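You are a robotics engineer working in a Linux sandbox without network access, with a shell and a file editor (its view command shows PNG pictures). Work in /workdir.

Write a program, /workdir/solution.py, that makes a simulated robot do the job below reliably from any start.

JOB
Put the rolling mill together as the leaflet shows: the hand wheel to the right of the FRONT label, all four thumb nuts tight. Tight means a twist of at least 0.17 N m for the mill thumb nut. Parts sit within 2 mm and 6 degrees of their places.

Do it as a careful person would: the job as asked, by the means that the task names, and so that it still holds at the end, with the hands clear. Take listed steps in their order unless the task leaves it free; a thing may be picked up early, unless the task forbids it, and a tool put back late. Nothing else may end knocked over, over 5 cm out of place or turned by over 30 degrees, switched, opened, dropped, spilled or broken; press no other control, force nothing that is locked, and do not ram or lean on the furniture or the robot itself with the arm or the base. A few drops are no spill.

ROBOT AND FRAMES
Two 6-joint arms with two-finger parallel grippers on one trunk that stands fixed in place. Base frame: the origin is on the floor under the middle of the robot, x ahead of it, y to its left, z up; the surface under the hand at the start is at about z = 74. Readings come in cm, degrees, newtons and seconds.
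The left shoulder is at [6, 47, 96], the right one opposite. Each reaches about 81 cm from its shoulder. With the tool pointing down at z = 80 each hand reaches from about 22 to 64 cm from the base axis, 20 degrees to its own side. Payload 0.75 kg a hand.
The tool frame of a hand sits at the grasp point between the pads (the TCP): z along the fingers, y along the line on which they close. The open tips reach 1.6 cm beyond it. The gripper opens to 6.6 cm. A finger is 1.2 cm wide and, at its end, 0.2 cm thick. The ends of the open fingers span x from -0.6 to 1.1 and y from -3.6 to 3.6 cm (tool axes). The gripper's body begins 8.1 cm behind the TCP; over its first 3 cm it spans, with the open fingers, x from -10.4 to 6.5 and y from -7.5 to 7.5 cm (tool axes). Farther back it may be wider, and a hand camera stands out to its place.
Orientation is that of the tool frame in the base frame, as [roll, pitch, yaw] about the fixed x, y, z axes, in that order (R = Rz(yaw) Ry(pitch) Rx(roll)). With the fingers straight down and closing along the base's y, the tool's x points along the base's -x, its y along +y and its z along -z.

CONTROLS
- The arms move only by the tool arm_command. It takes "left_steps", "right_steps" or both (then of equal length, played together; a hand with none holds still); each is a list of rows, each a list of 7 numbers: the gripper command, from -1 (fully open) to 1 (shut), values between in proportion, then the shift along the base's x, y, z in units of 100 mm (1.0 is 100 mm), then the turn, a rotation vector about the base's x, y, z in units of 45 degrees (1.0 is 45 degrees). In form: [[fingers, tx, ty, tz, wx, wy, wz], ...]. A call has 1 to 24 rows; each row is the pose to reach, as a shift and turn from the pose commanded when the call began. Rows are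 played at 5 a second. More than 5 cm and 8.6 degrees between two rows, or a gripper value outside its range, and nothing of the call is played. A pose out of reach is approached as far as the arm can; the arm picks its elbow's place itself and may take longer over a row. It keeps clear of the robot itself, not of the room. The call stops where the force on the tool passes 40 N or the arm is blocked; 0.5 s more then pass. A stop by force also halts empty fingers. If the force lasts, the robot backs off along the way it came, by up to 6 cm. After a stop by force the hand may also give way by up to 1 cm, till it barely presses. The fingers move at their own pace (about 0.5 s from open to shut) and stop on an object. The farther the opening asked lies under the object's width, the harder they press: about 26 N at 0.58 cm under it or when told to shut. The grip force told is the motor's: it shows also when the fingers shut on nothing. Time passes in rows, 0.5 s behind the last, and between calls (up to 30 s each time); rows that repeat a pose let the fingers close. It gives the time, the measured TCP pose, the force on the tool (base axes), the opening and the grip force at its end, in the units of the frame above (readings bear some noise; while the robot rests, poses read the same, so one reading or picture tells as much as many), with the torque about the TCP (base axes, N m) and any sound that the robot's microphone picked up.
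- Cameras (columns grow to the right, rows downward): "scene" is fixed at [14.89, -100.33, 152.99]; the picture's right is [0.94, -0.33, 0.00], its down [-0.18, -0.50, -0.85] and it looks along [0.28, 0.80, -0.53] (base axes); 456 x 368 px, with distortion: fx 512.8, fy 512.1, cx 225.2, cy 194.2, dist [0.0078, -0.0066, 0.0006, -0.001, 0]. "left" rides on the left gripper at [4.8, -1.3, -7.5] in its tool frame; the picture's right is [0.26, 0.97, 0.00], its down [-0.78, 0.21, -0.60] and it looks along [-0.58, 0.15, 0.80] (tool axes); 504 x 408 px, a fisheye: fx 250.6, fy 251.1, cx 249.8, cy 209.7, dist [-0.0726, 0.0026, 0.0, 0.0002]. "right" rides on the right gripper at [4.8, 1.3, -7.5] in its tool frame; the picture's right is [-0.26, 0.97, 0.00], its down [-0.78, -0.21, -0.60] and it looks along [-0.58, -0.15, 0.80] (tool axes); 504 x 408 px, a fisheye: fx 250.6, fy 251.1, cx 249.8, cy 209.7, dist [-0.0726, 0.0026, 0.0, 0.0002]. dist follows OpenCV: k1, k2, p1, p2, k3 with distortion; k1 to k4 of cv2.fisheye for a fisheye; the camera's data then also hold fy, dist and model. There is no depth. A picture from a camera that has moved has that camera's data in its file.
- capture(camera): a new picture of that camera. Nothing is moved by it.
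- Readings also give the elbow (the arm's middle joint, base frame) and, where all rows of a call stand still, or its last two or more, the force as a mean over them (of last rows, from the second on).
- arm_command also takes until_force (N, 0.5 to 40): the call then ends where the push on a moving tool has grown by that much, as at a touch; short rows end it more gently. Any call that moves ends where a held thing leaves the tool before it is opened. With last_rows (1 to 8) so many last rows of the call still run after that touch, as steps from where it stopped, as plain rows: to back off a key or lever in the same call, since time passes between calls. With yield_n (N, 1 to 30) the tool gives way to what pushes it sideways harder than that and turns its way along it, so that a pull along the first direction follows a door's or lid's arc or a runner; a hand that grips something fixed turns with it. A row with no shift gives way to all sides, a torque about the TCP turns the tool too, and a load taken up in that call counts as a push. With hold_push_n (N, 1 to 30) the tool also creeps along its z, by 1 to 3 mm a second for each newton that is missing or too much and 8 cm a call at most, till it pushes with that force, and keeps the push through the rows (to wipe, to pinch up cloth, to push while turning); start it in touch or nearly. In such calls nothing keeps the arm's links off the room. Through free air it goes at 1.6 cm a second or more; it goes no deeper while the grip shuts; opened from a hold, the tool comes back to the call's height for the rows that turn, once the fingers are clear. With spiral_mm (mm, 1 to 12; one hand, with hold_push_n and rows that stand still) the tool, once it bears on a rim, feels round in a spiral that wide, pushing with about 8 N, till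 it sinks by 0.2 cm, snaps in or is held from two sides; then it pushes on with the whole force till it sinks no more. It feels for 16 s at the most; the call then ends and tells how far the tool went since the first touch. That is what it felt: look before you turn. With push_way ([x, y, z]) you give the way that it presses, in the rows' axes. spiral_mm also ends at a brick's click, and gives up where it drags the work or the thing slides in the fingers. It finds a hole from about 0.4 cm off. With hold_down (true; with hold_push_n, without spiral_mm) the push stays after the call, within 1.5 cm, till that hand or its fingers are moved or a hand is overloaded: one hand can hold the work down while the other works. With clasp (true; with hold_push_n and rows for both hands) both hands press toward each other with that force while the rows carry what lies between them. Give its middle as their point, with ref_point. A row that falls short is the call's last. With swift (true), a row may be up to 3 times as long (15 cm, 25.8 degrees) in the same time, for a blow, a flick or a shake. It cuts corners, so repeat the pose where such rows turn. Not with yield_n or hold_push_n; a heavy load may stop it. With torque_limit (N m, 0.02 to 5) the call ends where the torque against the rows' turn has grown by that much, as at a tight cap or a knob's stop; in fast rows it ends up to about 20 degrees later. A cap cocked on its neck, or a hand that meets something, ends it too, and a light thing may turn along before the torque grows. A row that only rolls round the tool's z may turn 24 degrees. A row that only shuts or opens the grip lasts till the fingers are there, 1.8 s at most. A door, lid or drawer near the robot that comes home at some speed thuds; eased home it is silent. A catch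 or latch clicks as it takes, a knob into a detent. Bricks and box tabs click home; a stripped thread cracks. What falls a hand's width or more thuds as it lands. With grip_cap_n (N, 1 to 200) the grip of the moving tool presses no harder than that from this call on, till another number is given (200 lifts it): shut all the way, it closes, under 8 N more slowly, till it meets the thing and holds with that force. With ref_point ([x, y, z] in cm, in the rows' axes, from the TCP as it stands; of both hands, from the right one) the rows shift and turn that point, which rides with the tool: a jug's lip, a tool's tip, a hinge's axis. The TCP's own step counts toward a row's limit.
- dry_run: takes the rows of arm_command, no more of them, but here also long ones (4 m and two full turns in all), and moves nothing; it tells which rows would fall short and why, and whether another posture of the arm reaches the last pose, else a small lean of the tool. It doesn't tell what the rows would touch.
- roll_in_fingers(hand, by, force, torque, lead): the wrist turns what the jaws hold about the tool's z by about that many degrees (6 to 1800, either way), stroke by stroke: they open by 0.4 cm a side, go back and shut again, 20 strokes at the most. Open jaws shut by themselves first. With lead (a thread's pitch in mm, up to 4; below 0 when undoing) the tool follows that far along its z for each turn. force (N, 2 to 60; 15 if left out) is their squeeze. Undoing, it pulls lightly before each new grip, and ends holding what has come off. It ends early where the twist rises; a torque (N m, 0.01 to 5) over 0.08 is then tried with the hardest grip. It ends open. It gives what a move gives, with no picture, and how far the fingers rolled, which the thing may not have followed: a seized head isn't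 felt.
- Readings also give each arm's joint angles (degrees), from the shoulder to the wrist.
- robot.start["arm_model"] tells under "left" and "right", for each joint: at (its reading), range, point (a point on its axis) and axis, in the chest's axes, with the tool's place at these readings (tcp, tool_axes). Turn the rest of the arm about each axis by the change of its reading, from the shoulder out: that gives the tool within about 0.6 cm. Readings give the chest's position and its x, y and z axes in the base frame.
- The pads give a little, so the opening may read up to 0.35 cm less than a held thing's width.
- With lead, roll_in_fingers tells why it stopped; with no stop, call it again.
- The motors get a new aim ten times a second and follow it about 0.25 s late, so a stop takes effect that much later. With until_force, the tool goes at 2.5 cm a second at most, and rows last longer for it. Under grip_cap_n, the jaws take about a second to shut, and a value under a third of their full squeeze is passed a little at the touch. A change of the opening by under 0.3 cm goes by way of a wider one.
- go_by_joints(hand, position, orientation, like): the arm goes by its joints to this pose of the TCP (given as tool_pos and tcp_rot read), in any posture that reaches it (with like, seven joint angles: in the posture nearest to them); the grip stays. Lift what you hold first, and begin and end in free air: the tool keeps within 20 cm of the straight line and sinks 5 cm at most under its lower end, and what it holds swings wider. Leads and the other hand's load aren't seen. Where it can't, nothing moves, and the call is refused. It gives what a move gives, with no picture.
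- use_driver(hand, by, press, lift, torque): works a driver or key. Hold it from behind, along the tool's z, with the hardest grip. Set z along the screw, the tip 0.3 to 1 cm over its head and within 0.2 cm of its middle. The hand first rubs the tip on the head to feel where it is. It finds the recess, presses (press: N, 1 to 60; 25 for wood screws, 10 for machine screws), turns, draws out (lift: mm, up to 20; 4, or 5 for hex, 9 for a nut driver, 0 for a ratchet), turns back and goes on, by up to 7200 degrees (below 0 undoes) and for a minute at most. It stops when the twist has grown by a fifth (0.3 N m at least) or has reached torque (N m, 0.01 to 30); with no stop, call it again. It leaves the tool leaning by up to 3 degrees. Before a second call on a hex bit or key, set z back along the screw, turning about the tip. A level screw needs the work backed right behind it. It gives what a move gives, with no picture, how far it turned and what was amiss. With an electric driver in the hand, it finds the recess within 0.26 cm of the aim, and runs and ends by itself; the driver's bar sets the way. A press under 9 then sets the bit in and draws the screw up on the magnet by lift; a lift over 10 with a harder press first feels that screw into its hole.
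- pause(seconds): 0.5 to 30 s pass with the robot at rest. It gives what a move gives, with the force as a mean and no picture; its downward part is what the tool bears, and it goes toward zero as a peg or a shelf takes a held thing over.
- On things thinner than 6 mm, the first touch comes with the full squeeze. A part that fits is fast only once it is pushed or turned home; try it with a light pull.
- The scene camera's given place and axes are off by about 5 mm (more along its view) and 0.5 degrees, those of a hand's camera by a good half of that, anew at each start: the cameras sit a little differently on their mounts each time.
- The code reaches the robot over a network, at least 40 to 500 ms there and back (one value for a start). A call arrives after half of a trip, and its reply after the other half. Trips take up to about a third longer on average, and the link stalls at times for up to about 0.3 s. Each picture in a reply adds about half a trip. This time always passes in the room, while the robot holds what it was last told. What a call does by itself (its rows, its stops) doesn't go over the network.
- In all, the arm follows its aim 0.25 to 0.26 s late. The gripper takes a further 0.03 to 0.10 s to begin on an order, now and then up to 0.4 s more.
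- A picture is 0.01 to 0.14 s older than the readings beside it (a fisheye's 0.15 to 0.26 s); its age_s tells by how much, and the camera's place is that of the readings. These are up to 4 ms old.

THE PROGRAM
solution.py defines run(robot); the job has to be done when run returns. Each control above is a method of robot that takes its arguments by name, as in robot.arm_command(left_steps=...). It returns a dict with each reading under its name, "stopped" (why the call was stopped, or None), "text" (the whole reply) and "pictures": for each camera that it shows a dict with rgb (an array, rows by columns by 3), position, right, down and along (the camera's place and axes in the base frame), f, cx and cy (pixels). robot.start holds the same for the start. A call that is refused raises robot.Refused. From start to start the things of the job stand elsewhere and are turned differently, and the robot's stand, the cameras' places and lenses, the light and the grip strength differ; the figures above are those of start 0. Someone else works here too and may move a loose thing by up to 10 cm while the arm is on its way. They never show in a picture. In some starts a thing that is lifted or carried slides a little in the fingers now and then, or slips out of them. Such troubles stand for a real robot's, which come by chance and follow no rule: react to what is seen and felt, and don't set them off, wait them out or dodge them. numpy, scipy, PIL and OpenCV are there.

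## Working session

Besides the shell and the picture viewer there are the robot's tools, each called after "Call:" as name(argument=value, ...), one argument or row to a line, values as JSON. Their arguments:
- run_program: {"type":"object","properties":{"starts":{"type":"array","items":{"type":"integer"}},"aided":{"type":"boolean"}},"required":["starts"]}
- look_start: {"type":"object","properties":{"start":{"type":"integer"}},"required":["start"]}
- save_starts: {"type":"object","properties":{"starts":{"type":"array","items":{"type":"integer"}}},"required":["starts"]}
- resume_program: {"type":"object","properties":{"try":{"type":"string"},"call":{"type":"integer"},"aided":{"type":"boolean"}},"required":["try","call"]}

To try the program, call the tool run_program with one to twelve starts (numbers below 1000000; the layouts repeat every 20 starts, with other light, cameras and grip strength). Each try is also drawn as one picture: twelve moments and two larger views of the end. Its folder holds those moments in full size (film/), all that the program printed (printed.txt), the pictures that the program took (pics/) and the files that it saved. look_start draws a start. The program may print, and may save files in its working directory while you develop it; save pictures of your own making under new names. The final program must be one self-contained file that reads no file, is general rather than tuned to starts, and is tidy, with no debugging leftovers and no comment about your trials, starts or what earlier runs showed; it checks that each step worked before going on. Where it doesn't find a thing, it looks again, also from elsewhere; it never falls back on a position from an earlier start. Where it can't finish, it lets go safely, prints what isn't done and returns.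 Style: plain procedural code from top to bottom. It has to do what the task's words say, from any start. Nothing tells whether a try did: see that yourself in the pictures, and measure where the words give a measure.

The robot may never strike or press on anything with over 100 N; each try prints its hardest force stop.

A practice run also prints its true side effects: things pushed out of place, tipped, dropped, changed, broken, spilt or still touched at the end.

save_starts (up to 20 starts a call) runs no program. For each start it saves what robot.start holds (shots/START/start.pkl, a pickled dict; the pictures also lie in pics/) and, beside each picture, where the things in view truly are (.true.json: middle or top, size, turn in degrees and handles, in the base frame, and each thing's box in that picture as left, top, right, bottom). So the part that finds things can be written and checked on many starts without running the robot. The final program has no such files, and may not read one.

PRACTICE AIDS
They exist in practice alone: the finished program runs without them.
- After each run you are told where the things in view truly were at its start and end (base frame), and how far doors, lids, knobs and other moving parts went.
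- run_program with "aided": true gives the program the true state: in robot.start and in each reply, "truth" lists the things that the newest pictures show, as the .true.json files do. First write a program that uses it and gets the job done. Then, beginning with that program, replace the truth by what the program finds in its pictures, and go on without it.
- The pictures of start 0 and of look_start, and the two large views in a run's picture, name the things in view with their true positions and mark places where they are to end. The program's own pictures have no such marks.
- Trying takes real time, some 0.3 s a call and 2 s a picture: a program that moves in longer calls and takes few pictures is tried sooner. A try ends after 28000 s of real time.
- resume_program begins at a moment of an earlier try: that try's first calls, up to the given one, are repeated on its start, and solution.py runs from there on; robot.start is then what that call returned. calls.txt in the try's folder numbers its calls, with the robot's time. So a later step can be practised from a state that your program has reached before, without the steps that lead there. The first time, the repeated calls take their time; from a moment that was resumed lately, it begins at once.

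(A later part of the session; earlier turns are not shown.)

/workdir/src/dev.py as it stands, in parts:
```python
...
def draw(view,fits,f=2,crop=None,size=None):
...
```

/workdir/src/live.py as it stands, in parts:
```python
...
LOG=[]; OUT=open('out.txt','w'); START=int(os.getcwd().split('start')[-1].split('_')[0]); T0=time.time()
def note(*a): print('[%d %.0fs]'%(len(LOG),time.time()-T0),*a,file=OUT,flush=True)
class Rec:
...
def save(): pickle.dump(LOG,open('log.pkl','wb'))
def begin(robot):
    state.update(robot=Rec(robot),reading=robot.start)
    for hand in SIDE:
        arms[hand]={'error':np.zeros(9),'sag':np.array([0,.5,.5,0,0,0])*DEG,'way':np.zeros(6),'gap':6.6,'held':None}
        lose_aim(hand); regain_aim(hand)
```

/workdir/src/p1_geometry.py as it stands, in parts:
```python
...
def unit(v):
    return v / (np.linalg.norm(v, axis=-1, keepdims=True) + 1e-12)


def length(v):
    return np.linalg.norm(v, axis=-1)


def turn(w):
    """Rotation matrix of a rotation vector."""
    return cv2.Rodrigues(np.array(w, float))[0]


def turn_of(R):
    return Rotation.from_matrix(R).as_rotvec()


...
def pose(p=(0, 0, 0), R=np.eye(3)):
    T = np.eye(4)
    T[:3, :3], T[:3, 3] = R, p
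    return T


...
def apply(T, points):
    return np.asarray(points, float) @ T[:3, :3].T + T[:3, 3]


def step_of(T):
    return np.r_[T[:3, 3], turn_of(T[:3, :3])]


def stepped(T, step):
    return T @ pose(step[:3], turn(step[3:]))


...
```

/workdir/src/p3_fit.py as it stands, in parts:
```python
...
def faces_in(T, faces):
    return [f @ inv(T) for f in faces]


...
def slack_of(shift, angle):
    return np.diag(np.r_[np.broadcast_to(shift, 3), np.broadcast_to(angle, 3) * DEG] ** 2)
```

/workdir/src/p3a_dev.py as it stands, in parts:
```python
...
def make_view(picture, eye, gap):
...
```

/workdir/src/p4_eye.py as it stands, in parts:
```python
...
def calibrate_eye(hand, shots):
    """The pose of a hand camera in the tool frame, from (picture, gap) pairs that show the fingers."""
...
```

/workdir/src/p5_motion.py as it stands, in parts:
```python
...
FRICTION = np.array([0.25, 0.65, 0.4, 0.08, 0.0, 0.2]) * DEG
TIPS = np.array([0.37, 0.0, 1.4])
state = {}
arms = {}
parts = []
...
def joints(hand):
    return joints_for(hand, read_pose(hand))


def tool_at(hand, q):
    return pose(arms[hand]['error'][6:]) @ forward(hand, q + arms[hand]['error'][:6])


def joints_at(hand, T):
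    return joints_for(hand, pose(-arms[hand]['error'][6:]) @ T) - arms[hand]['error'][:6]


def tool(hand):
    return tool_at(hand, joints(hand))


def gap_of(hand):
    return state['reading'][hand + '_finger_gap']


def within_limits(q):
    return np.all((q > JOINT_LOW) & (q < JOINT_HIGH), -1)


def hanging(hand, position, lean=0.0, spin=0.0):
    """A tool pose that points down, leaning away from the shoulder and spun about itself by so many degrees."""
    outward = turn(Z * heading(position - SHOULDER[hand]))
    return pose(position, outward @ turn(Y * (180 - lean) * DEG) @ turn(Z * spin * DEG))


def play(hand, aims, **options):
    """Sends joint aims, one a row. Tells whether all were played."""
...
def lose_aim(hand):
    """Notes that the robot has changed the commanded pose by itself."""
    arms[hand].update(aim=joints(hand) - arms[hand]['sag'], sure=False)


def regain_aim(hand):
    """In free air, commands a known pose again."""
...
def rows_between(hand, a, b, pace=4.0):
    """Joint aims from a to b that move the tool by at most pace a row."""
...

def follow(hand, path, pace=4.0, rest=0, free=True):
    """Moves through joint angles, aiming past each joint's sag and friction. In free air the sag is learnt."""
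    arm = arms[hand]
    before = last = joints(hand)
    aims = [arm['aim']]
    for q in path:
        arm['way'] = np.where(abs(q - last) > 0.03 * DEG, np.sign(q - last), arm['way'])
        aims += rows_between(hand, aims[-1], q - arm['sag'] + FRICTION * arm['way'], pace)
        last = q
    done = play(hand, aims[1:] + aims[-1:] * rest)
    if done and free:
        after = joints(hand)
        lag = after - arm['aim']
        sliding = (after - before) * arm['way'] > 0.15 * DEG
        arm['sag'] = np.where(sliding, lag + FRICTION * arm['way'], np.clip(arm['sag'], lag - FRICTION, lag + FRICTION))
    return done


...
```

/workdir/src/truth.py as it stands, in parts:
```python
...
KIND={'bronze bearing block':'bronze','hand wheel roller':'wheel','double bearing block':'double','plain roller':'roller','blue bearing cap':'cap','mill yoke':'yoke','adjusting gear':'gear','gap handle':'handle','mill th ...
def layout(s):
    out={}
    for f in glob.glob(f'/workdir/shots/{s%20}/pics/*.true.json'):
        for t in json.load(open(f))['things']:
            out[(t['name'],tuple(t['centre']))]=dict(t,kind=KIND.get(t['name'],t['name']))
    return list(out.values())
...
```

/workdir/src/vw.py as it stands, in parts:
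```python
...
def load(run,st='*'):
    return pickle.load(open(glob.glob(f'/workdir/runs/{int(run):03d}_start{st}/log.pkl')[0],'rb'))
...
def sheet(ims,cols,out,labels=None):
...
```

View /workdir/v/a.png

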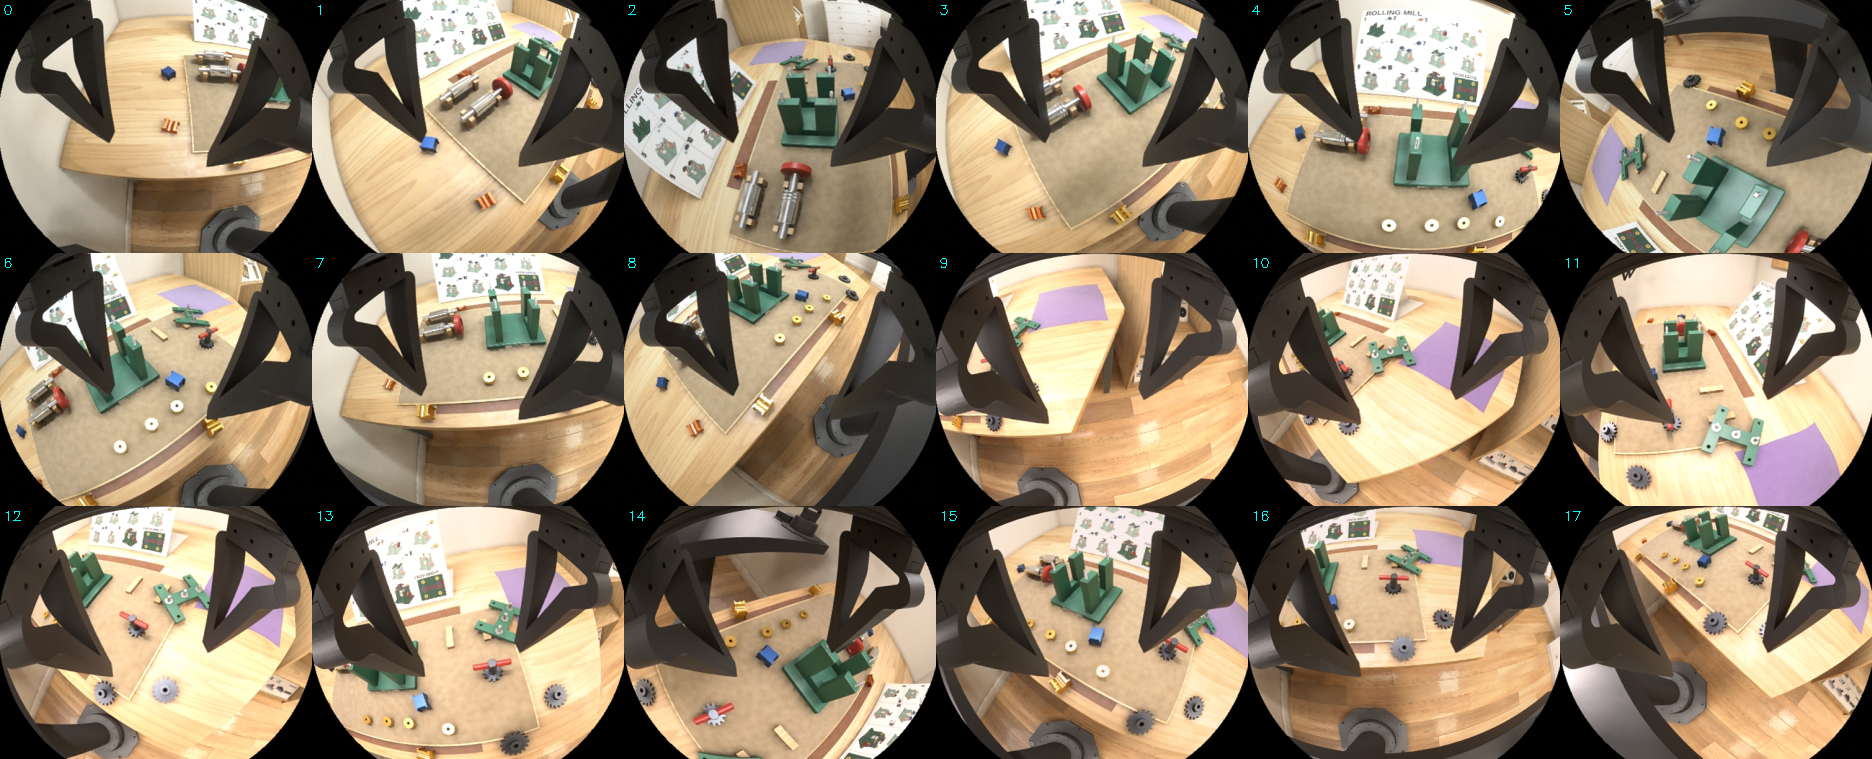

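```bash
cd /workdir/src && python - <<'E'
s=open('p5_motion.py').read()
a=s.index('def follow(')
s=s[:a]+'''def follow(hand, path, pace=4.0, free=True):
    """Moves through joint angles, aiming past each joint's sag and friction. In free air the sag is learnt."""
    arm = arms[hand]
    before = last = joints(hand)
    aims = [arm['aim']]
    for q in path:
        moving = abs(q - last) > 0.02 * DEG
        arm['way'] = np.where(moving, np.sign(q - last), arm['way'])
        aims += rows_between(hand, aims[-1], np.where(moving, q - arm['sag'] + FRICTION * arm['way'], aims[-1]), pace)
        last = q
    while abs(aims[-1] - aims[-2])[:5].max() > 1.2 * DEG:
        aims.insert(-1, 0.4 * aims[-2] + 0.6 * aims[-1])
    done = play(hand, aims[1:])
    if done and free:
        after = joints(hand)
        lag = after - arm['aim']
        sliding = (after - before) * arm['way'] > 0.15 * DEG
        arm['sag'] = np.where(sliding, lag + FRICTION * arm['way'], np.clip(arm['sag'], lag - FRICTION, lag + FRICTION))
    return done


def line_of(hand, start, end, spacing=2.0):
    """Joint angles along the straight way between two tool poses."""
    step = step_of(inv(start) @ end)
    count = int(max(length(step[:3]) / spacing, length(step[3:]) / (8 * DEG))) + 1
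    return [joints_at(hand, stepped(start, step * k / count)) for k in range(1, count + 1)]


def slide(hand, T, pace=2.5, free=True):
    return follow(hand, line_of(hand, tool(hand), T), pace, free)


def settle(hand, T, point, tolerance, tries=12):
    """Brings a point that rides with the tool to its place at T. The wrist sticks least and does the last bit."""
    def miss(q):
        S = tool_at(hand, q)
        return np.r_[(apply(T, point) - apply(S, point)) / [tolerance, tolerance, 0.15],
                     turn_of(T[:3, :3] @ S[:3, :3].T) / (1.2 * DEG)]

    for _ in range(tries):
        q = joints(hand)
        if length(miss(q)) < 1.2:
            return _ + 1
        wrist = least_squares(lambda w: miss(np.r_[q[:3], w]) * [3, 3, 1, 1, 1, 1], q[3:])
        follow(hand, [np.r_[q[:3], wrist.x] if length(wrist.fun) < 0.9 else joints_at(hand, T)])
    return 0


def set_gap(hand, gap, **options):
    arms[hand]['gap'] = gap
    return play(hand, [arms[hand]['aim']] * 2, **options)
'''
open('p5_motion.py','w').write(s)
E
cat > x1.py <<'E'
from truth import layout,KIND
def look(hand):
    picture = state['robot'].capture(camera=hand)['pictures'][hand]
    view=make_view(picture,arms[hand]['eye'],gap_of(hand)); view.update(hand=hand,q=joints(hand)); LOG[-1].update(eye=arms[hand]['eye'],error=arms[hand]['error'].copy()); return view
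def camera_of(view): return tool_at(view['hand'],view['q'])@arms[view['hand']]['eye']
def locate(view,kind,T,slack,spread=0,others=(),reaches=None):
    C=camera_of(view); G=inv(C)@T
    screens=[f for k,P in others for f in faces_in(inv(C)@P,SHAPES[k]['faces'])]
    r=max((fit(view,SHAPES[kind],G,slack,screens,reaches or ((14,9,5,3,2) if spread else (6,4,3,2)),G@pose((*o,0))) for o in spread*np.array([(0,0),(1,0),(-1,0),(0,1),(0,-1)][:5 if spread else 1])),key=lambda r:r['score'])
    DRAW.append((view,dict(r)))
    r['seen']=r['pose']; r['pose']=C@r['pose']; return r
DRAW=[]
def calibrate(views,mill):
    obs=[]; x=np.r_[np.zeros(18),mill[:3,3],0]; sd=np.r_[np.array([.6,.5,.5,2,2,2])*DEG,.5,.5,.5]
    def res(x):
        arms['left']['error'],arms['right']['error']=x[:9],x[9:18]; M=pose(x[18:21],turn(Z*x[21]))
        return np.concatenate([W@step_of(inv(camera_of(v)@S)@M) for v,S,W in obs]+[x[:9]/sd,x[9:18]/sd,[(x[20]-74.8)/.01]])
    for v in views:
        r=locate(v,'frame',mill,slack_of(1.5,4),1.2)
        if r['score']>.35 and r['count']>40:
            obs.append((v,r['seen'],np.linalg.inv(np.linalg.cholesky(r['slack']+slack_of(.06,.12)))))
            o=least_squares(res,x,loss='soft_l1',f_scale=2); x=o.x; res(x); mill=pose(x[18:21],turn(Z*x[21]))
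    note('cal',len(obs),len(views),np.std(o.fun),x[:6]/DEG,x[6:9],x[18:])
    return mill
def setup(robot,hands=('left',)):
    begin(robot)
    F=np.array([t['centre'] for t in layout(START) if t['kind']=='roller'][0])-[8.7,21,3.1]; views=[]
    for h in SIDE: follow(h,[park(h)])
    for h in hands:
        shots=[]
        for g in (1.3,3.3,6.6):
            set_gap(h,g); shots.append((state['robot'].capture(camera=h)['pictures'][h],gap_of(h)))
        arms[h]['eye']=calibrate_eye(h,shots)
        out=unit((F-SHOULDER[h])*[1,1,0]); side=np.cross(Z,out)
        for a,b,z,lean,spin in ((-16,0,21,10,0),(-6,10,21,10,-60),(-2,0,23,20,-140),(-6,-10,21,5,60),(-8,0,22,-10,0)):
            q=joints_at(h,hanging(h,F+a*out+b*side+z*Z,lean,-spin))
            if within_limits(q): follow(h,[q]); views.append(look(h))
        if h!=hands[-1]: follow(h,[park(h)])
    state['mill']=calibrate(views,pose(F)); DRAW.clear()
def park(h): return joints_at(h,hanging(h,np.array([34,-SIDE[h]*40,100.]),-5))
def checkpoint(name):
    pickle.dump((arms,{k:v for k,v in state.items() if k not in('robot',)},parts),open(f'/workdir/ck/{START}_{name}.pkl','wb')); note('CHECKPOINT',name)
def restore(robot,name):
    a,s,p=pickle.load(open(f'/workdir/ck/{START}_{name}.pkl','rb')); arms.update(a); state.update(s); parts[:]=p; state.update(robot=Rec(robot))
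def raised(T,dz): return pose(dz*Z)@T
def travel(h,T,z=95):
    A=tool(h); q=line_of(h,A,raised(A,max(0,z-A[2,3])),4); B=raised(T,max(0,z-T[2,3]))
    follow(h,q+[joints_at(h,B)]+line_of(h,B,T,4))
def grasp_at(z,spin=0,lean=0,y=0): return pose((0,y,z),turn(Z*spin)@turn(Y*(np.pi-lean)))@pose(-TIPS)
def best_spin(h,P,z,spins,y=0): return min((grasp_at(z,s,0,y) for s in spins),key=lambda G:abs(joints_at(h,P@G)[5]))
def true_of(kind,p):
    t=min((t for t in state['truth'] if KIND.get(t['name'])==kind),key=lambda t:length(t['centre']-p),default=None)
    return t and (t['centre'],t['yaw'],t['tilt'])
def brief(T): return np.r_[T[:3,3],turn_of(T[:3,:3])/DEG]
def pick(h,t,z,spins,width,y=0,gap=None):
    k=t['kind']; P=pose(np.array(t['centre'])+(k=='wheel')*.9*Y,turn(Z*(t['yaw']+(0 if k in('gear','handle') else 90))*DEG))
    G=best_spin(h,P,z,spins,y); arms[h]['gap']=6.6
    travel(h,raised(P@G,6)); r=locate(look(h),k,P,slack_of((.7,.7,.15),(1+t['tilt']*(k not in ('wheel','roller')),)*2+(5,)),.5); P=r['pose']
    note(k,'found',round(r['score'],2),brief(P),t['centre'],t['tilt'])
    arms[h]['gap']=gap or width+1.6; slide(h,raised(P@G,.3)); n=settle(h,P@G,TIPS,.1); T=tool(h)
    set_gap(h,0); note('grip',n,gap_of(h),state['reading'][h+'_finger_force'],brief(inv(T)@tool(h)))
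    held=inv(tool(h))@P; slide(h,raised(P@G,5)); r=locate(look(h),k,tool(h)@held,slack_of(.15,3))
    note('held',round(r['score'],2),gap_of(h),brief(inv(tool(h)@held)@r['pose']),brief(r['pose']),true_of(k,r['pose'][:3,3]))
    arms[h]['held']=(k,inv(tool(h))@r['pose'])
def sight(h,placed):
    k,H=arms[h]['held']; v=look(h); M=state['mill']; others=[(a,M@b) for a,b in placed]
    r=locate(v,k,tool(h)@H,slack_of(.07,2),others=others+[('frame',M)]); arms[h]['held']=(k,inv(tool(h))@r['pose'])
    m=locate(v,'frame',M,slack_of(.3,.4),others=others+[(k,r['pose'])]); state['mill']=m['pose']
    note('sight %.2f %.2f'%(r['score'],m['score']),'dheld',brief(inv(tool(h)@H)@r['pose']),'dmill',brief(inv(M)@m['pose']),'rel',brief(inv(m['pose'])@r['pose']),true_of(k,r['pose'][:3,3]))
def status(h,tag,seat):
    note(tag,brief(inv(state['mill']@seat)@tool(h)@arms[h]['held'][1]),'F',state['reading'][h+'_force'],state['reading'][h+'_wrist_torque'],gap_of(h),state['reading']['clock'])
def hover(h,seat,rise,half,placed):
    goal=lambda dz:raised(state['mill']@seat,dz)@inv(arms[h]['held'][1])
    travel(h,goal(rise+1.5)); sight(h,placed)
    slide(h,goal(rise+.5)); n=settle(h,goal(rise+.35),apply(arms[h]['held'][1],-half*Z),.04); status(h,'settled %d'%n,seat); sight(h,placed)
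    n=settle(h,goal(rise+.3),apply(arms[h]['held'][1],-half*Z),.03); status(h,'settled %d'%n,seat)
    return goal
def sink(h,T,point,free=False):
    q=joints(h); g=joints_at(h,T)
    if abs(g[0]-q[0])<.25*DEG: g[0]=q[0]
    def miss(w):
        S=tool_at(h,np.r_[g[:3],w]); return np.r_[(apply(T,point)-apply(S,point))[:2]/.02,turn_of(T[:3,:3]@S[:3,:3].T)/DEG]
    return follow(h,[np.r_[g[:3],least_squares(miss,g[3:]).x]],free=free)
def finish():
    save(); pickle.dump([(dict(rgb=v['rgb'],lens=v['lens']),r) for v,r in DRAW],open('draw.pkl','wb'))
E
mkdir -p ../ck; echo "p1_geometry p2_shapes p2c_parts p3a_dev p3_fit p4_eye p5_motion x1" > order.txt; sed -i "2a sys.path.insert(0,'/workdir/src')" live.py
cat > show.py <<'E'
from dev import *
D=pickle.load(open(glob.glob(f'/workdir/runs/{int(sys.argv[1]):03d}_start{sys.argv[2]}*/draw.pkl')[0],'rb')); G=[]
for v,r in D:
    if G and G[-1][0]['rgb'] is v['rgb']: G[-1][1].append(r)
    else: G.append((v,[r]))
ix=eval('np.arange(len(G))['+sys.argv[3]+']'); size=int(sys.argv[4]) if len(sys.argv)>4 else 400
sheet([draw(*G[i],crop=15,size=size) for i in ix],min(len(ix),1600//size),'a.png',ix); print(len(G))
E
cat > ../solution.py <<'E'
exec(open('/workdir/src/live.py').read())
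def run(robot):
  try:
    setup(robot); checkpoint('cal'); h='left'; L=layout(START); placed=[]
    if START==19:
      for k,c,y,z,half,gz in (('bronze',29.4,4.2,4.1,.8,.1),('double',42.3,-4.2,4.85,1.55,0),('cap',36.7,4.2,6.1,1.2,.3)):
        pick(h,[t for t in L if t['centre'][0]==c][0],gz,(0,np.pi),2.5)
        seat=min((pose((0,y,z),turn(Z*s)) for s in (0,np.pi)),key=lambda S:abs(joints_at(h,raised(state['mill']@S,8)@inv(arms[h]['held'][1]))[5]))
        rise=10.5+half-z; goal=hover(h,seat,rise,half,placed); pt=apply(arms[h]['held'][1],-half*Z)
        for d in (.1,-.1,-.3,-.5,-.7): sink(h,goal(rise+d),pt); status(h,'sink %.1f'%(rise+d),seat)
        if (inv(state['mill']@seat)@tool(h)@arms[h]['held'][1])[2,3]>rise-.3:
            play(h,[arms[h]['aim']]*2,hold_push_n=8,spiral_mm=3); lose_aim(h); status(h,'spiral',seat)
        sight(h,placed)
        slide(h,goal(.8),1,False); status(h,'down',seat); sight(h,placed)
        set_gap(h,3.6); slide(h,goal(rise+4),free=False); regain_aim(h); look(h); note(true_of(k,(state['mill']@seat)[:3,3])); placed.append((k,seat))
    else:
      for t,stud in zip([t for t in L if t['kind']=='nut'][:2],STUDS[::-1]):
        pick(h,t,.1,np.arange(12)*30*DEG,2.4)
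        seat=min((pose((*stud,11.2),turn(Z*s)) for s in np.arange(12)*30*DEG),key=lambda S:abs(joints_at(h,raised(state['mill']@S,3)@inv(arms[h]['held'][1]))[5]))
        rise=2.2; goal=hover(h,seat,rise,.7,placed); pt=apply(arms[h]['held'][1],-.7*Z)
        for d in (.1,-.1,-.3,-.5): sink(h,goal(rise+d),pt); status(h,'sink %.1f'%(rise+d),seat)
        sight(h,placed)
        if START==39: play(h,[arms[h]['aim']]*2,hold_push_n=5,spiral_mm=3); lose_aim(h); status(h,'spiral',seat); sight(h,placed)
        for by in (360,720,1800):
            state['reading']=state['robot'].roll_in_fingers(hand=h,by=by,force=15,torque=.2,lead=1); lose_aim(h); arms[h]['gap']=gap_of(h); status(h,'rolled',seat); sight(h,placed)
        set_gap(h,4); slide(h,raised(tool(h),6),free=False); regain_aim(h)
  finally: finish()
E
```

```text
(no output)
```

Call:
run_program(
  starts=[19,39,59],
  aided=true,
)

```text
start 19: the program ran to its end; ended at 196 s after 124 calls; force stops 0; side effects: none; picture: runs/012_start19/film.png
truly, at the start (base frame, cm): bronze bearing block middle [58.4, 25.3, 75.6], turned 24.0 degrees; bronze bearing block middle [29.4, 52.8, 74.8], turned 13.0 degrees; hand wheel roller middle [50.4, 38.1, 77.9], turned -90.0 degrees; double bearing block middle [42.3, 41.9, 76.3], turned 130.0 degrees; double bearing block middle [65.7, 29.8, 75.5], turned 163.0 degrees; plain roller middle [57.7, 39.0, 77.9], turned -90.0 degrees; blue bearing cap middle [64.7, 36.8, 75.2], turned -41.0 degrees; blue bearing cap middle [36.7, 39.9, 76.0], turned -44.0 degrees; mill yoke middle [58.0, -5.0, 77.1], turned 37.0 degrees; adjusting gear middle [30.7, -13.2, 75.6], turned 50.0 degrees; adjusting gear middle [41.8, -3.1, 75.8], turned 76.0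 degrees; gap handle middle [41.8, -15.6, 76.4], turned -175.0 degrees; mill thumb nut middle [35.0, 24.0, 75.5], turned -90.0 degrees; mill thumb nut middle [36.2, 19.9, 75.5], turned 67.0 degrees; mill thumb nut middle [34.2, 11.8, 75.5], turned -70.0 degrees; mill thumb nut middle [36.2, 3.0, 75.5], turned 131.0 degrees
truly, at the end (base frame, cm): bronze bearing block middle [58.4, 25.3, 75.6], turned 24.0 degrees; hand wheel roller middle [50.4, 38.1, 77.9], turned -90.0 degrees; double bearing block middle [48.5, 13.1, 85.8], turned 90.0 degrees; double bearing block middle [65.7, 29.8, 75.5], turned 163.0 degrees; plain roller middle [57.7, 39.0, 77.9], turned -90.0 degrees; blue bearing cap middle [64.7, 36.8, 75.2], turned -41.0 degrees; blue bearing cap middle [49.1, 22.1, 81.0], turned -90.0 degrees; mill yoke middle [58.1, -5.0, 77.1], turned 37.0 degrees; adjusting gear middle [30.7, -13.2, 75.6], turned 49.0 degrees; adjusting gear middle [41.8, -3.1, 75.8], turned 76.0 degrees; gap handle middle [41.8, -15.6, 76.4], turned -175.0 degrees; mill thumb nut middle [35.0, 24.0, 75.5], turned -90.0 degrees; mill thumb nut middle [36.2, 19.9, 75.5], turned 67.0 degrees; mill thumb nut middle [34.2, 11.8, 75.5], turned -70.0 degrees; mill thumb nut middle [36.2, 3.0, 75.5], turned 131.0 degrees; mill frame middle [49.1, 17.9, 81.1], turned -90.0 degrees

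start 39: the program ran to its end; ended at 245 s after 110 calls; force stops 7, the hardest at 49 N; side effects: none; picture: runs/012_start39/film.png
truly, at the start (base frame, cm): bronze bearing block middle [58.4, 25.3, 75.6], turned 24.0 degrees; bronze bearing block middle [29.4, 52.8, 74.8], turned 13.0 degrees; hand wheel roller middle [50.4, 38.1, 77.9], turned -90.0 degrees; double bearing block middle [42.3, 41.9, 76.3], turned 130.0 degrees; double bearing block middle [65.7, 29.8, 75.5], turned 163.0 degrees; plain roller middle [57.7, 39.0, 77.9], turned -90.0 degrees; blue bearing cap middle [64.7, 36.8, 75.2], turned -41.0 degrees; blue bearing cap middle [36.7, 39.9, 76.0], turned -44.0 degrees; mill yoke middle [58.0, -5.0, 77.1], turned 37.0 degrees; adjusting gear middle [30.7, -13.2, 75.6], turned 50.0 degrees; adjusting gear middle [41.8, -3.1, 75.8], turned 76.0 degrees; gap handle middle [41.8, -15.6, 76.4], turned -175.0 degrees; mill thumb nut middle [35.0, 24.0, 75.5], turned -90.0 degrees; mill thumb nut middle [36.2, 19.9, 75.5], turned 67.0 degrees; mill thumb nut middle [34.2, 11.8, 75.5], turned -70.0 degrees; mill thumb nut middle [36.2, 3.0, 75.5], turned 131.0 degrees
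truly, at the end (base frame, cm): bronze bearing block middle [58.4, 25.3, 75.6], turned 24.0 degrees; bronze bearing block middle [29.4, 52.8, 74.8], turned 13.0 degrees; hand wheel roller middle [50.4, 38.1, 77.9], turned -90.0 degrees; double bearing block middle [42.3, 41.9, 76.3], turned 130.0 degrees; double bearing block middle [65.7, 29.8, 75.5], turned 163.0 degrees; plain roller middle [57.7, 39.0, 77.9], turned -90.0 degrees; blue bearing cap middle [64.7, 36.8, 75.2], turned -41.0 degrees; blue bearing cap middle [36.7, 39.9, 76.0], turned -44.0 degrees; mill yoke middle [58.1, -5.0, 77.0], turned 38.0 degrees; adjusting gear middle [30.7, -13.2, 75.5], turned 50.0 degrees; adjusting gear middle [41.8, -3.1, 75.8], turned 76.0 degrees; gap handle middle [41.8, -15.6, 76.4], turned -175.0 degrees; mill thumb nut middle [44.8, 22.2, 87.4], turned 51.0 degrees; mill thumb nut middle [36.2, 19.9, 75.5], turned 67.0 degrees; mill thumb nut middle [34.2, 11.8, 75.5], turned -70.0 degrees; mill thumb nut middle [36.2, 3.0, 75.5], turned 131.0 degrees

start 59: the program ran to its end; ended at 142 s after 108 calls; force stops 4, the hardest at 43 N; side effects: none; picture: runs/012_start59/film.png
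truly, at the start (base frame, cm): bronze bearing block middle [58.4, 25.3, 75.6], turned 24.0 degrees; bronze bearing block middle [29.4, 52.8, 74.8], turned 13.0 degrees; hand wheel roller middle [50.4, 38.1, 77.9], turned -90.0 degrees; double bearing block middle [42.3, 41.9, 76.3], turned 130.0 degrees; double bearing block middle [65.7, 29.8, 75.5], turned 163.0 degrees; plain roller middle [57.7, 39.0, 77.9], turned -90.0 degrees; blue bearing cap middle [64.7, 36.8, 75.2], turned -41.0 degrees; blue bearing cap middle [36.7, 39.9, 76.0], turned -44.0 degrees; mill yoke middle [58.0, -5.0, 77.1], turned 37.0 degrees; adjusting gear middle [30.7, -13.2, 75.6], turned 50.0 degrees; adjusting gear middle [41.8, -3.1, 75.8], turned 76.0 degrees; gap handle middle [41.8, -15.6, 76.4], turned -175.0 degrees; mill thumb nut middle [35.0, 24.0, 75.5], turned -90.0 degrees; mill thumb nut middle [36.2, 19.9, 75.5], turned 67.0 degrees; mill thumb nut middle [34.2, 11.8, 75.5], turned -70.0 degrees; mill thumb nut middle [36.2, 3.0, 75.5], turned 131.0 degrees
truly, at the end (base frame, cm): bronze bearing block middle [58.4, 25.3, 75.6], turned 24.0 degrees; bronze bearing block middle [29.4, 52.8, 74.8], turned 13.0 degrees; hand wheel roller middle [50.4, 38.1, 77.9], turned -90.0 degrees; double bearing block middle [42.3, 41.9, 76.3], turned 130.0 degrees; double bearing block middle [65.7, 29.8, 75.5], turned 163.0 degrees; plain roller middle [57.7, 39.0, 77.9], turned -90.0 degrees; blue bearing cap middle [64.7, 36.8, 75.2], turned -41.0 degrees; blue bearing cap middle [36.7, 39.9, 76.0], turned -44.0 degrees; mill yoke middle [58.1, -5.0, 77.1], turned 37.0 degrees; adjusting gear middle [30.7, -13.2, 75.6], turned 49.0 degrees; adjusting gear middle [41.8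, -3.1, 75.8], turned 76.0 degrees; gap handle middle [41.8, -15.6, 76.4], turned -175.0 degrees; mill thumb nut middle [38.9, 16.3, 75.5], turned -91.0 degrees; mill thumb nut middle [37.2, 20.4, 75.5], turned 67.0 degrees; mill thumb nut middle [34.2, 11.8, 75.5], turned -70.0 degrees; mill thumb nut middle [36.2, 3.0, 75.5], turned 131.0 degrees
```

```bash
cd /workdir/runs && cat 012_start19/out.txt | tr -s ' '; head -34 012_start39/out.txt | tr -s ' '
```

```text
[20 28s] cal 5 5 0.7685457582586558 [ 0. -0.07 0.11 3.7 0.84 1.3 ] [-0. -0. -0.] [48.05 16.83 74.8 -0.02]
[20 28s] CHECKPOINT cal
[23 33s] bronze found 0.45 [ 29.1 52.09 74.69 1.06 0.74 101.62] [29.4, 52.8, 74.8] 0
[28 37s] grip 4 2.4 26.0 [ 0.12 0.07 -0.03 -0.19 0.31 0.61]
[30 39s] held 0.56 2.4 [0.03 0.08 0.01 0.59 2.23 0.46] [ 29.09 52.22 79.94 -0.66 2.17 101.89] ([29.5, 52.8, 80.1], 12.0, 1)
[32 44s] sight 0.44 0.53 dheld [-0.02 0.01 0.02 0.43 -2.49 -0.45] dmill [-0.07 -0.04 0.08 -0.12 0.27 0.19] rel [-0.33 4.22 11.76 1.52 -1.85 -0.11] ([48.5, 22.1, 86.7], -90.0, 1)
[35 46s] settled 3 [-0.05 -0.01 7.5 -0.28 0.07 -0.06] F [-6.8, 5.1, -0.4] [-0.03, 0.08, -0.02] 2.4 53.5
[36 47s] sight 0.45 0.54 dheld [-0.01 -0.01 0.04 -0.06 -0.58 0.31] dmill [ 0. 0.03 -0. 0.18 0. 0.04] rel [-0.06 4.19 11.62 -0.52 -0.51 0.23] ([48.8, 22.0, 86.6], -90.0, 2)
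[36 47s] settled 1 [-0.06 -0.01 7.52 -0.52 -0.51 0.23] F [-6.8, 5.1, -0.4] [-0.03, 0.08, -0.02] 2.4 53.5
[37 47s] sink 7.3 [-0.17 -0.07 7.33 -0.1 -0.12 0.01] F [-10.4, 6.6, -1.0] [-0.05, -0.12, 0.15] 2.4 54.7
[38 48s] sink 7.1 [-0.14 0.09 7.24 0.4 -0.04 -0. ] F [-10.4, 7.6, -1.0] [-0.09, -0.05, -0.09] 2.4 55.6
[39 49s] sink 6.9 [-0. 0.02 6.97 0.3 -0.14 0.02] F [-4.0, 1.2, 1.9] [0.01, 0.09, 0.14] 2.4 56.5
[40 50s] sink 6.7 [ 0.04 0.03 6.94 0.39 -0.25 -0.07] F [-1.5, 2.0, 3.5] [0.04, 0.11, 0.1] 2.4 57.3
[41 51s] sink 6.5 [ 0.1 0.07 6.93 0.39 -0.45 -0.06] F [0.3, 1.1, 5.5] [0.12, 0.13, 0.1] 2.4 58.2
[42 85s] !! arm_command None ['the left tool went since the first touch: [0.01, 0.01, -0.19]']
[42 85s] spiral [ 0.22 0.05 -0.3 0.18 -0.81 -0.55] F [-12.2, 6.2, 12.6] [-0.04, -0.06, 0.08] 2.4 79.9
[43 86s] sight 0.21 0.37 dheld [ 0.05 -0.02 0.04 0.15 -0.5 -0.22] dmill [ 0.08 -0.03 0.03 -0.15 -0.27 -0.15] rel [ 0.19 4.25 3.82 0.48 -1.03 -0.62] ([49.0, 22.2, 79.0], -91.0, 0)
[44 88s] down [ 0.12 0.06 -0.09 0.03 0.22 0.39] F [-4.4, 1.5, -3.5] [-0.01, -0.24, 0.09] 2.4 81.3
[45 89s] sight 0.23 0.40 dheld [ 0.01 -0.01 0.02 -0.04 -0.61 0.22] dmill [-0.04 -0.02 0.01 -0.01 0.31 0.03] rel [ 0.15 4.28 4.02 0. -0.69 0.58] ([49.0, 22.2, 79.2], -90.0, 1)
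[49 94s] ([49.0, 22.2, 79.0], -90.0, 0)
[51 97s] double found 0.37 [ 42.15 41.22 76.34 -2.15 -0.63 -140.36] [42.3, 41.9, 76.3] 0
[54 100s] grip 2 2.45 26.0 [-0.04 0.01 0.04 0.2 0.1 0. ]
[56 103s] held 0.22 2.45 [-0.01 -0.17 0.07 -1.73 -3.67 -0.28] [ 41.96 41.34 81.44 -7.4 -0.08 -140.29] ([42.2, 42.0, 81.4], 131.0, 0)
[58 108s] sight 0.25 0.56 dheld [ 0.03 -0.02 0.05 -1.34 2.13 0.85] dmill [-0.05 -0.01 0.02 0.05 -0.14 -0.09] rel [ -0.35 -4.53 13.46 2.75 2.4 -179.15] ([48.2, 13.3, 88.2], 90.0, 5)
[71 123s] settled 0 [-0. 0.17 7.48 0.01 0.21 0.04] F [1.6, -1.4, -0.4] [0.0, -0.12, 0.09] 2.45 113.6
[72 124s] sight 0.27 0.56 dheld [ 0.01 -0.01 0.04 -0.06 0.13 0.54] dmill [ 0.01 0.01 0.01 -0.1 -0.08 -0.27] rel [ 0.02 -4.39 12.35 0.41 0.24 -179.16] ([48.5, 13.5, 87.1], 89.0, 5)
[84 134s] settled 0 [ 0.04 0.09 7.44 -0.62 0.21 -0.04] F [-1.9, 2.1, -2.2] [-0.04, -0.03, -0.02] 2.45 124.5
[85 136s] sink 7.3 [ 0.12 -0.05 7.43 0.07 -0.01 0.26] F [11.6, -10.3, -1.7] [0.05, 0.02, 0.08] 2.45 125.7
[86 138s] sink 7.1 [ 0.09 -0.04 7.43 0.08 0.1 0.06] F [-7.1, 4.3, 0.0] [-0.05, -0.01, 0.11] 2.45 126.8
[87 139s] sink 6.9 [ 0.08 -0.04 7.43 0.08 0.1 0.06] F [-6.2, 3.9, 3.7] [0.05, 0.2, 0.07] 2.45 127.6
[88 141s] sink 6.7 [-0.01 -0.01 7.29 0.19 0.49 0.1 ] F [3.3, -3.7, 6.8] [0.02, 0.24, 0.05] 2.46 128.5
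[89 142s] sink 6.5 [-0.02 -0.01 7.29 0.19 0.49 0.1 ] F [-2.9, 1.8, 6.8] [0.12, 0.39, 0.04] 2.45 129.3
[90 155s] !! arm_command stopped in row 2 (left hand): it sank and bears again, or is held from two sides; the commanded pose is now the measured one ['the left tool went since the first touch: [0.42, -0.05, -0.48]', 'stopped in row 2 (left hand): it sank and bears again, or is held from two sides; the commanded pose is now the measured one']
[90 155s] spiral [-0.48 0.03 6.84 0.53 1.1 0.04] F [0.0, 1.2, -0.2] [-0.02, 0.0, -0.04] 2.45 135.8
[91 156s] sight 0.32 0.53 dheld [ 0.03 0.05 0.04 2.22 -2.81 -1.38] dmill [ 0.05 0.02 -0. 0.09 -0.05 0.03] rel [ 0.41 -4.27 11.73 2.74 4.41 178.52] ([48.9, 13.7, 86.7], 88.0, 12)
[92 160s] down [-0.38 0.78 4.1 1.72 1.84 -0.22] F [-5.7, 2.9, 32.4] [0.45, 0.4, 0.18] 2.46 138.6
[93 161s] sight 0.14 0.48 dheld [-0.03 0.1 0.04 0.6 1.7 0.22] dmill [ 0.01 -0.05 -0.05 0.16 0.12 0.08] rel [ 0.37 -5.01 9.05 -5.73 3.89 179.81] ([48.7, 13.0, 85.9], 91.0, 46)
[97 168s] ([48.4, 13.1, 85.8], 90.0, 51)
[99 171s] cap found 0.73 [36.17 39. 75.82 0.06 0.16 44.88] [36.7, 39.9, 76.0] 0
[102 174s] grip 2 2.41 25.9 [-0. 0.08 0.07 -0.1 0.09 0.2 ]
[104 176s] held 0.55 2.41 [ 0.06 0.07 0.06 1.27 -0.98 0.19] [36.2 39.25 80.87 1.57 -0.28 45.39] ([36.8, 40.0, 81.0], -44.0, 0)
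[106 180s] sight 0.50 0.47 dheld [-0.02 -0.01 0.01 -0.4 1.02 0.21] dmill [-0. 0.05 -0.06 0.02 0.15 0.4 ] rel [-0.41 3.9 12.92 -0.12 1.26 -0.44] ([48.6, 21.8, 87.9], -91.0, 2)
[108 181s] settled 2 [-0. 0.03 5.93 0.16 0.04 -0.07] F [-1.2, 1.2, -5.2] [-0.03, -0.02, -0.09] 2.41 160.7
[109 182s] sight 0.55 0.49 dheld [ 0.01 0. -0. -0.05 -0.49 -0.12] dmill [ 0.01 -0.01 0.05 -0.04 -0.01 0.08] rel [ 0.01 4.24 11.99 0.15 -0.44 -0.27] ([48.9, 22.1, 87.0], -90.0, 0)
[111 184s] settled 3 [-0.06 0.01 5.99 0.16 -0.42 0.02] F [1.9, -0.9, -4.6] [-0.07, -0.03, 0.13] 2.41 162.8
[112 184s] sink 5.7 [-0.01 0.04 5.89 0.35 -0.55 -0.26] F [-8.6, 5.6, 0.1] [-0.03, -0.09, 0.05] 2.41 163.9
[113 185s] sink 5.5 [ 0.06 0. 5.83 0.25 -0.64 -0.25] F [-5.4, 3.7, -0.5] [0.1, 0.06, -0.04] 2.41 164.8
[114 185s] sink 5.3 [-0.13 0.02 5.51 0.28 -0.24 -0.04] F [2.6, -0.3, 1.9] [0.02, 0.05, 0.0] 2.41 165.7
[115 186s] sink 5.1 [-0.1 0.01 5.39 0.28 -0.44 -0.02] F [-8.9, 6.1, -0.1] [0.03, 0.04, -0.02] 2.41 166.6
[116 188s] sink 4.9 [-0.02 0.01 5.34 0.17 -0.44 -0.02] F [-9.4, 7.0, 1.5] [0.06, 0.02, 0.02] 2.41 167.4
[117 228s] !! arm_command None ['the left tool went since the first touch: [0.04, -0.01, -0.05]']
[117 228s] spiral [ 0.27 -0. -0.2 0.34 -1.43 0.4 ] F [-12.1, 7.7, 11.5] [0.02, -0.14, 0.2] 2.42 189.7
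[118 229s] sight 0.35 0.40 dheld [ 0.03 0.04 -0.01 0.62 1.04 -1.31] dmill [ 0.07 -0.03 0.01 -0.06 -0.15 -0.25] rel [ 0.23 4.26 5.88 1.03 -0.23 -0.65] ([49.1, 22.1, 81.0], -90.0, 0)
[119 231s] down [ 0.16 0.07 -0.16 0.65 0.2 -0.08] F [11.1, -5.8, -1.7] [0.08, -0.13, -0.14] 2.41 191.2
[120 233s] sight 0.35 0.41 dheld [ 0. -0.01 -0.02 -0.24 0.28 0.2 ] dmill [ 0. -0.02 0.03 -0.09 0.05 -0.04] rel [0.15 4.27 5.91 0.49 0.44 0.16] ([49.1, 22.1, 81.0], -90.0, 1)
[124 237s] ([49.1, 22.1, 81.0], -90.0, 0)
[20 28s] cal 5 5 1.7412936246753272 [ 0. -0.05 0.51 3.65 0.34 0.86] [0. 0. 0.18] [48.04 16.87 74.8 -0.03]
[20 28s] CHECKPOINT cal
[22 31s] nut found 0.63 [34. 23.19 75.66 -0.43 -0.71 -2. ] [35.0, 24.0, 75.5] 0
[25 34s] grip 2 2.27 33.0 [ 0.07 0.01 0.13 0.08 -0.2 -0.12]
[27 37s] held 0.56 2.27 [-0.1 -0.04 0.1 1.94 1.12 0.02] [34.09 23.22 80.69 1.45 0.22 -2.41] ([35.1, 24.0, 80.5], -91.0, 1)
[29 40s] sight 0.46 0.54 dheld [-0.02 0.01 0.03 -0.06 -0.53 0. ] dmill [-0.1 -0. 0.08 -0.19 0.25 0.09] rel [-4.37 4.36 14.8 0.22 -0.31 0.31] ([44.7, 22.4, 89.5], -90.0, 1)
[42 49s] settled 0 [ 0.09 -0.06 2.46 -0.15 -0.22 0.19] F [1.3, -1.8, 1.0] [0.05, 0.02, -0.01] 2.27 50.5
[43 50s] sight 0.48 0.52 dheld [-0.01 0. 0.02 0.22 -0.08 0. ] dmill [ 0. -0.01 0.03 -0. -0.17 0.18] rel [-4.17 4.16 13.67 0.07 -0.14 0.02] ([44.9, 22.1, 88.4], -90.0, 2)
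[44 50s] settled 2 [-0. -0.04 2.45 0.04 0.22 -0.1 ] F [0.5, -0.5, 0.5] [0.03, -0.13, 0.08] 2.27 51.6
[45 51s] sink 2.3 [-0.02 0.04 2.29 0.14 0.16 -0.08] F [9.7, -6.7, -1.1] [0.01, 0.08, 0.06] 2.27 52.4
[46 52s] sink 2.1 [-0.06 -0.01 2.11 -0.08 0.17 -0.16] F [-0.6, -1.4, 2.4] [0.05, -0.06, 0.07] 2.27 53.4
[47 52s] sink 1.9 [-0.03 -0.01 1.94 -0.03 0.25 -0.15] F [1.6, -0.6, 2.5] [0.01, 0.06, 0.1] 2.27 54.1
[48 54s] sink 1.7 [-0.02 0.04 1.72 0.11 0.29 -0.13] F [0.4, -0.6, 3.0] [0.01, 0.08, 0.02] 2.27 54.9
[49 54s] sight 0.55 0.52 dheld [-0. 0. -0. 0.09 0.12 0. ] dmill [ 0.02 0.01 -0.02 -0.07 -0.12 -0.15] rel [-4.33 4.2 12.95 0.27 0.53 0.01] ([44.7, 22.2, 87.6], -90.0, 2)
[50 80s] !! arm_command None ['the left tool went since the first touch: [0.0, 0.0, -0.03]']
[50 80s] spiral [-0.03 -0.02 1.63 0.32 -0.02 0.87] F [-7.9, 5.9, 8.7] [-0.03, -0.07, -0.06] 2.25 72.3
[51 81s] sight 0.60 0.53 dheld [-0.01 0.01 0.02 0.46 0.85 0. ] dmill [-0. 0.01 0.01 0.02 -0. 0.21] rel [-4.33 4.2 12.83 0.75 0.83 0.66] ([44.7, 22.2, 87.5], -92.0, 0)
[52 116s] !! roll_in_fingers the arm has no room for the strokes ['fingers rolled: 153.0', 'strokes: 5', 'stopped: the arm has no room for the strokes']
[52 116s] rolled [ 0.38 -0.24 1.4 4.27 -5.86 -177.24] F [-0.3, 0.5, 0.2] [-0.21, -0.06, 0.04] 2.29 99.5
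[53 117s] sight 0.46 0.58 dheld [ 0.19 -0.1 0.2 -2. -0.95 -0.07] dmill [ 0.13 -0.14 0.09 0.07 -0.14 -0.26] rel [ -4.25 4.2 12.7 2.51 -2.89 -177.15] ([44.7, 22.2, 87.4], 109.0, 0)
[54 142s] !! roll_in_fingers the arm has no room for the strokes ['fingers rolled: 3.0', 'strokes: 3', 'stopped: the arm has no room for the strokes']
[54 142s] rolled [ -0.03 0.04 1.43 2.71 -1.95 -177.65] F [3.1, -0.5, 1.7] [-0.03, 0.1, 0.02] 2.27 123.9
[55 143s] sight 0.49 0.59 dheld [-0.08 0.04 0.03 -2.08 -3.37 -0.09] dmill [-0.02 -0.02 -0.04 -0.04 0.07 -0.01] rel [ -4.26 4.21 12.71 -2.47 1.24 -177.74] ([44.7, 22.2, 87.4], 109.0, 0)
[56 180s] !! roll_in_fingers the arm has no room for the strokes ['fingers rolled: 53.0', 'strokes: 4', 'stopped: the arm has no room for the strokes']
[56 180s] rolled [ 0.36 -0.15 1.56 -1.42 0.28 -177.52] F [1.3, -0.1, 1.1] [-0.04, 0.15, 0.08] 2.27 166.6
[57 181s] sight 0.11 0.59 dheld [ 0.01 -0.08 0. 0.45 0.15 -0.05] dmill [-0.04 0.03 0. 0.14 -0.01 0.04] rel [ -3.91 4.13 12.75 -1.19 -0.62 -177.62] ([44.7, 22.2, 87.4], 57.0, 0)
[63 188s] nut found 0.09 [ 35.99 20.22 75.5 -0.06 -0.08 156.94] [36.2, 19.9, 75.5] 0
[65 191s] !! arm_command stopped in row 2 (left hand): the force on the tool passed its limit at 47 N (the readings are from after the stop); the commanded pose is now the measured one ['stops so far: 1, the hardest at 47 N', 'stopped in row 2 (left hand): the force on the tool passed its limit at 47 N (the readings are from after the stop); the commanded pose is now the measured one']
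[66 193s] !! arm_command None ['stops so far: 1, the hardest at 47 N']
[67 194s] !! arm_command stopped in row 2 (left hand): the force on the tool passed its limit at 49 N (the readings are from after the stop); the commanded pose is now the measured one ['stops so far: 2, the hardest at 49 N', 'stopped in row 2 (left hand): the force on the tool passed its limit at 49 N (the readings are from after the stop); the commanded pose is now the measured one']
[68 196s] !! arm_command None ['stops so far: 2, the hardest at 49 N']
[69 197s] !! arm_command stopped in row 2 (left hand): the force on the tool passed its limit at 44 N (the readings are from after the stop); the commanded pose is now the measured one ['stops so far: 3, the hardest at 49 N', 'stopped in row 2 (left hand): the force on the tool passed its limit at 44 N (the readings are from after the stop); the commanded pose is now the measured one']
[70 199s] !! arm_command None ['stops so far: 3, the hardest at 49 N']
[71 201s] !! arm_command stopped in row 2 (left hand): the force on the tool passed its limit at 42 N (the readings are from after the stop); the commanded pose is now the measured one ['stops so far: 4, the hardest at 49 N', 'stopped in row 2 (left hand): the force on the tool passed its limit at 42 N (the readings are from after the stop); the commanded pose is now the measured one']
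```

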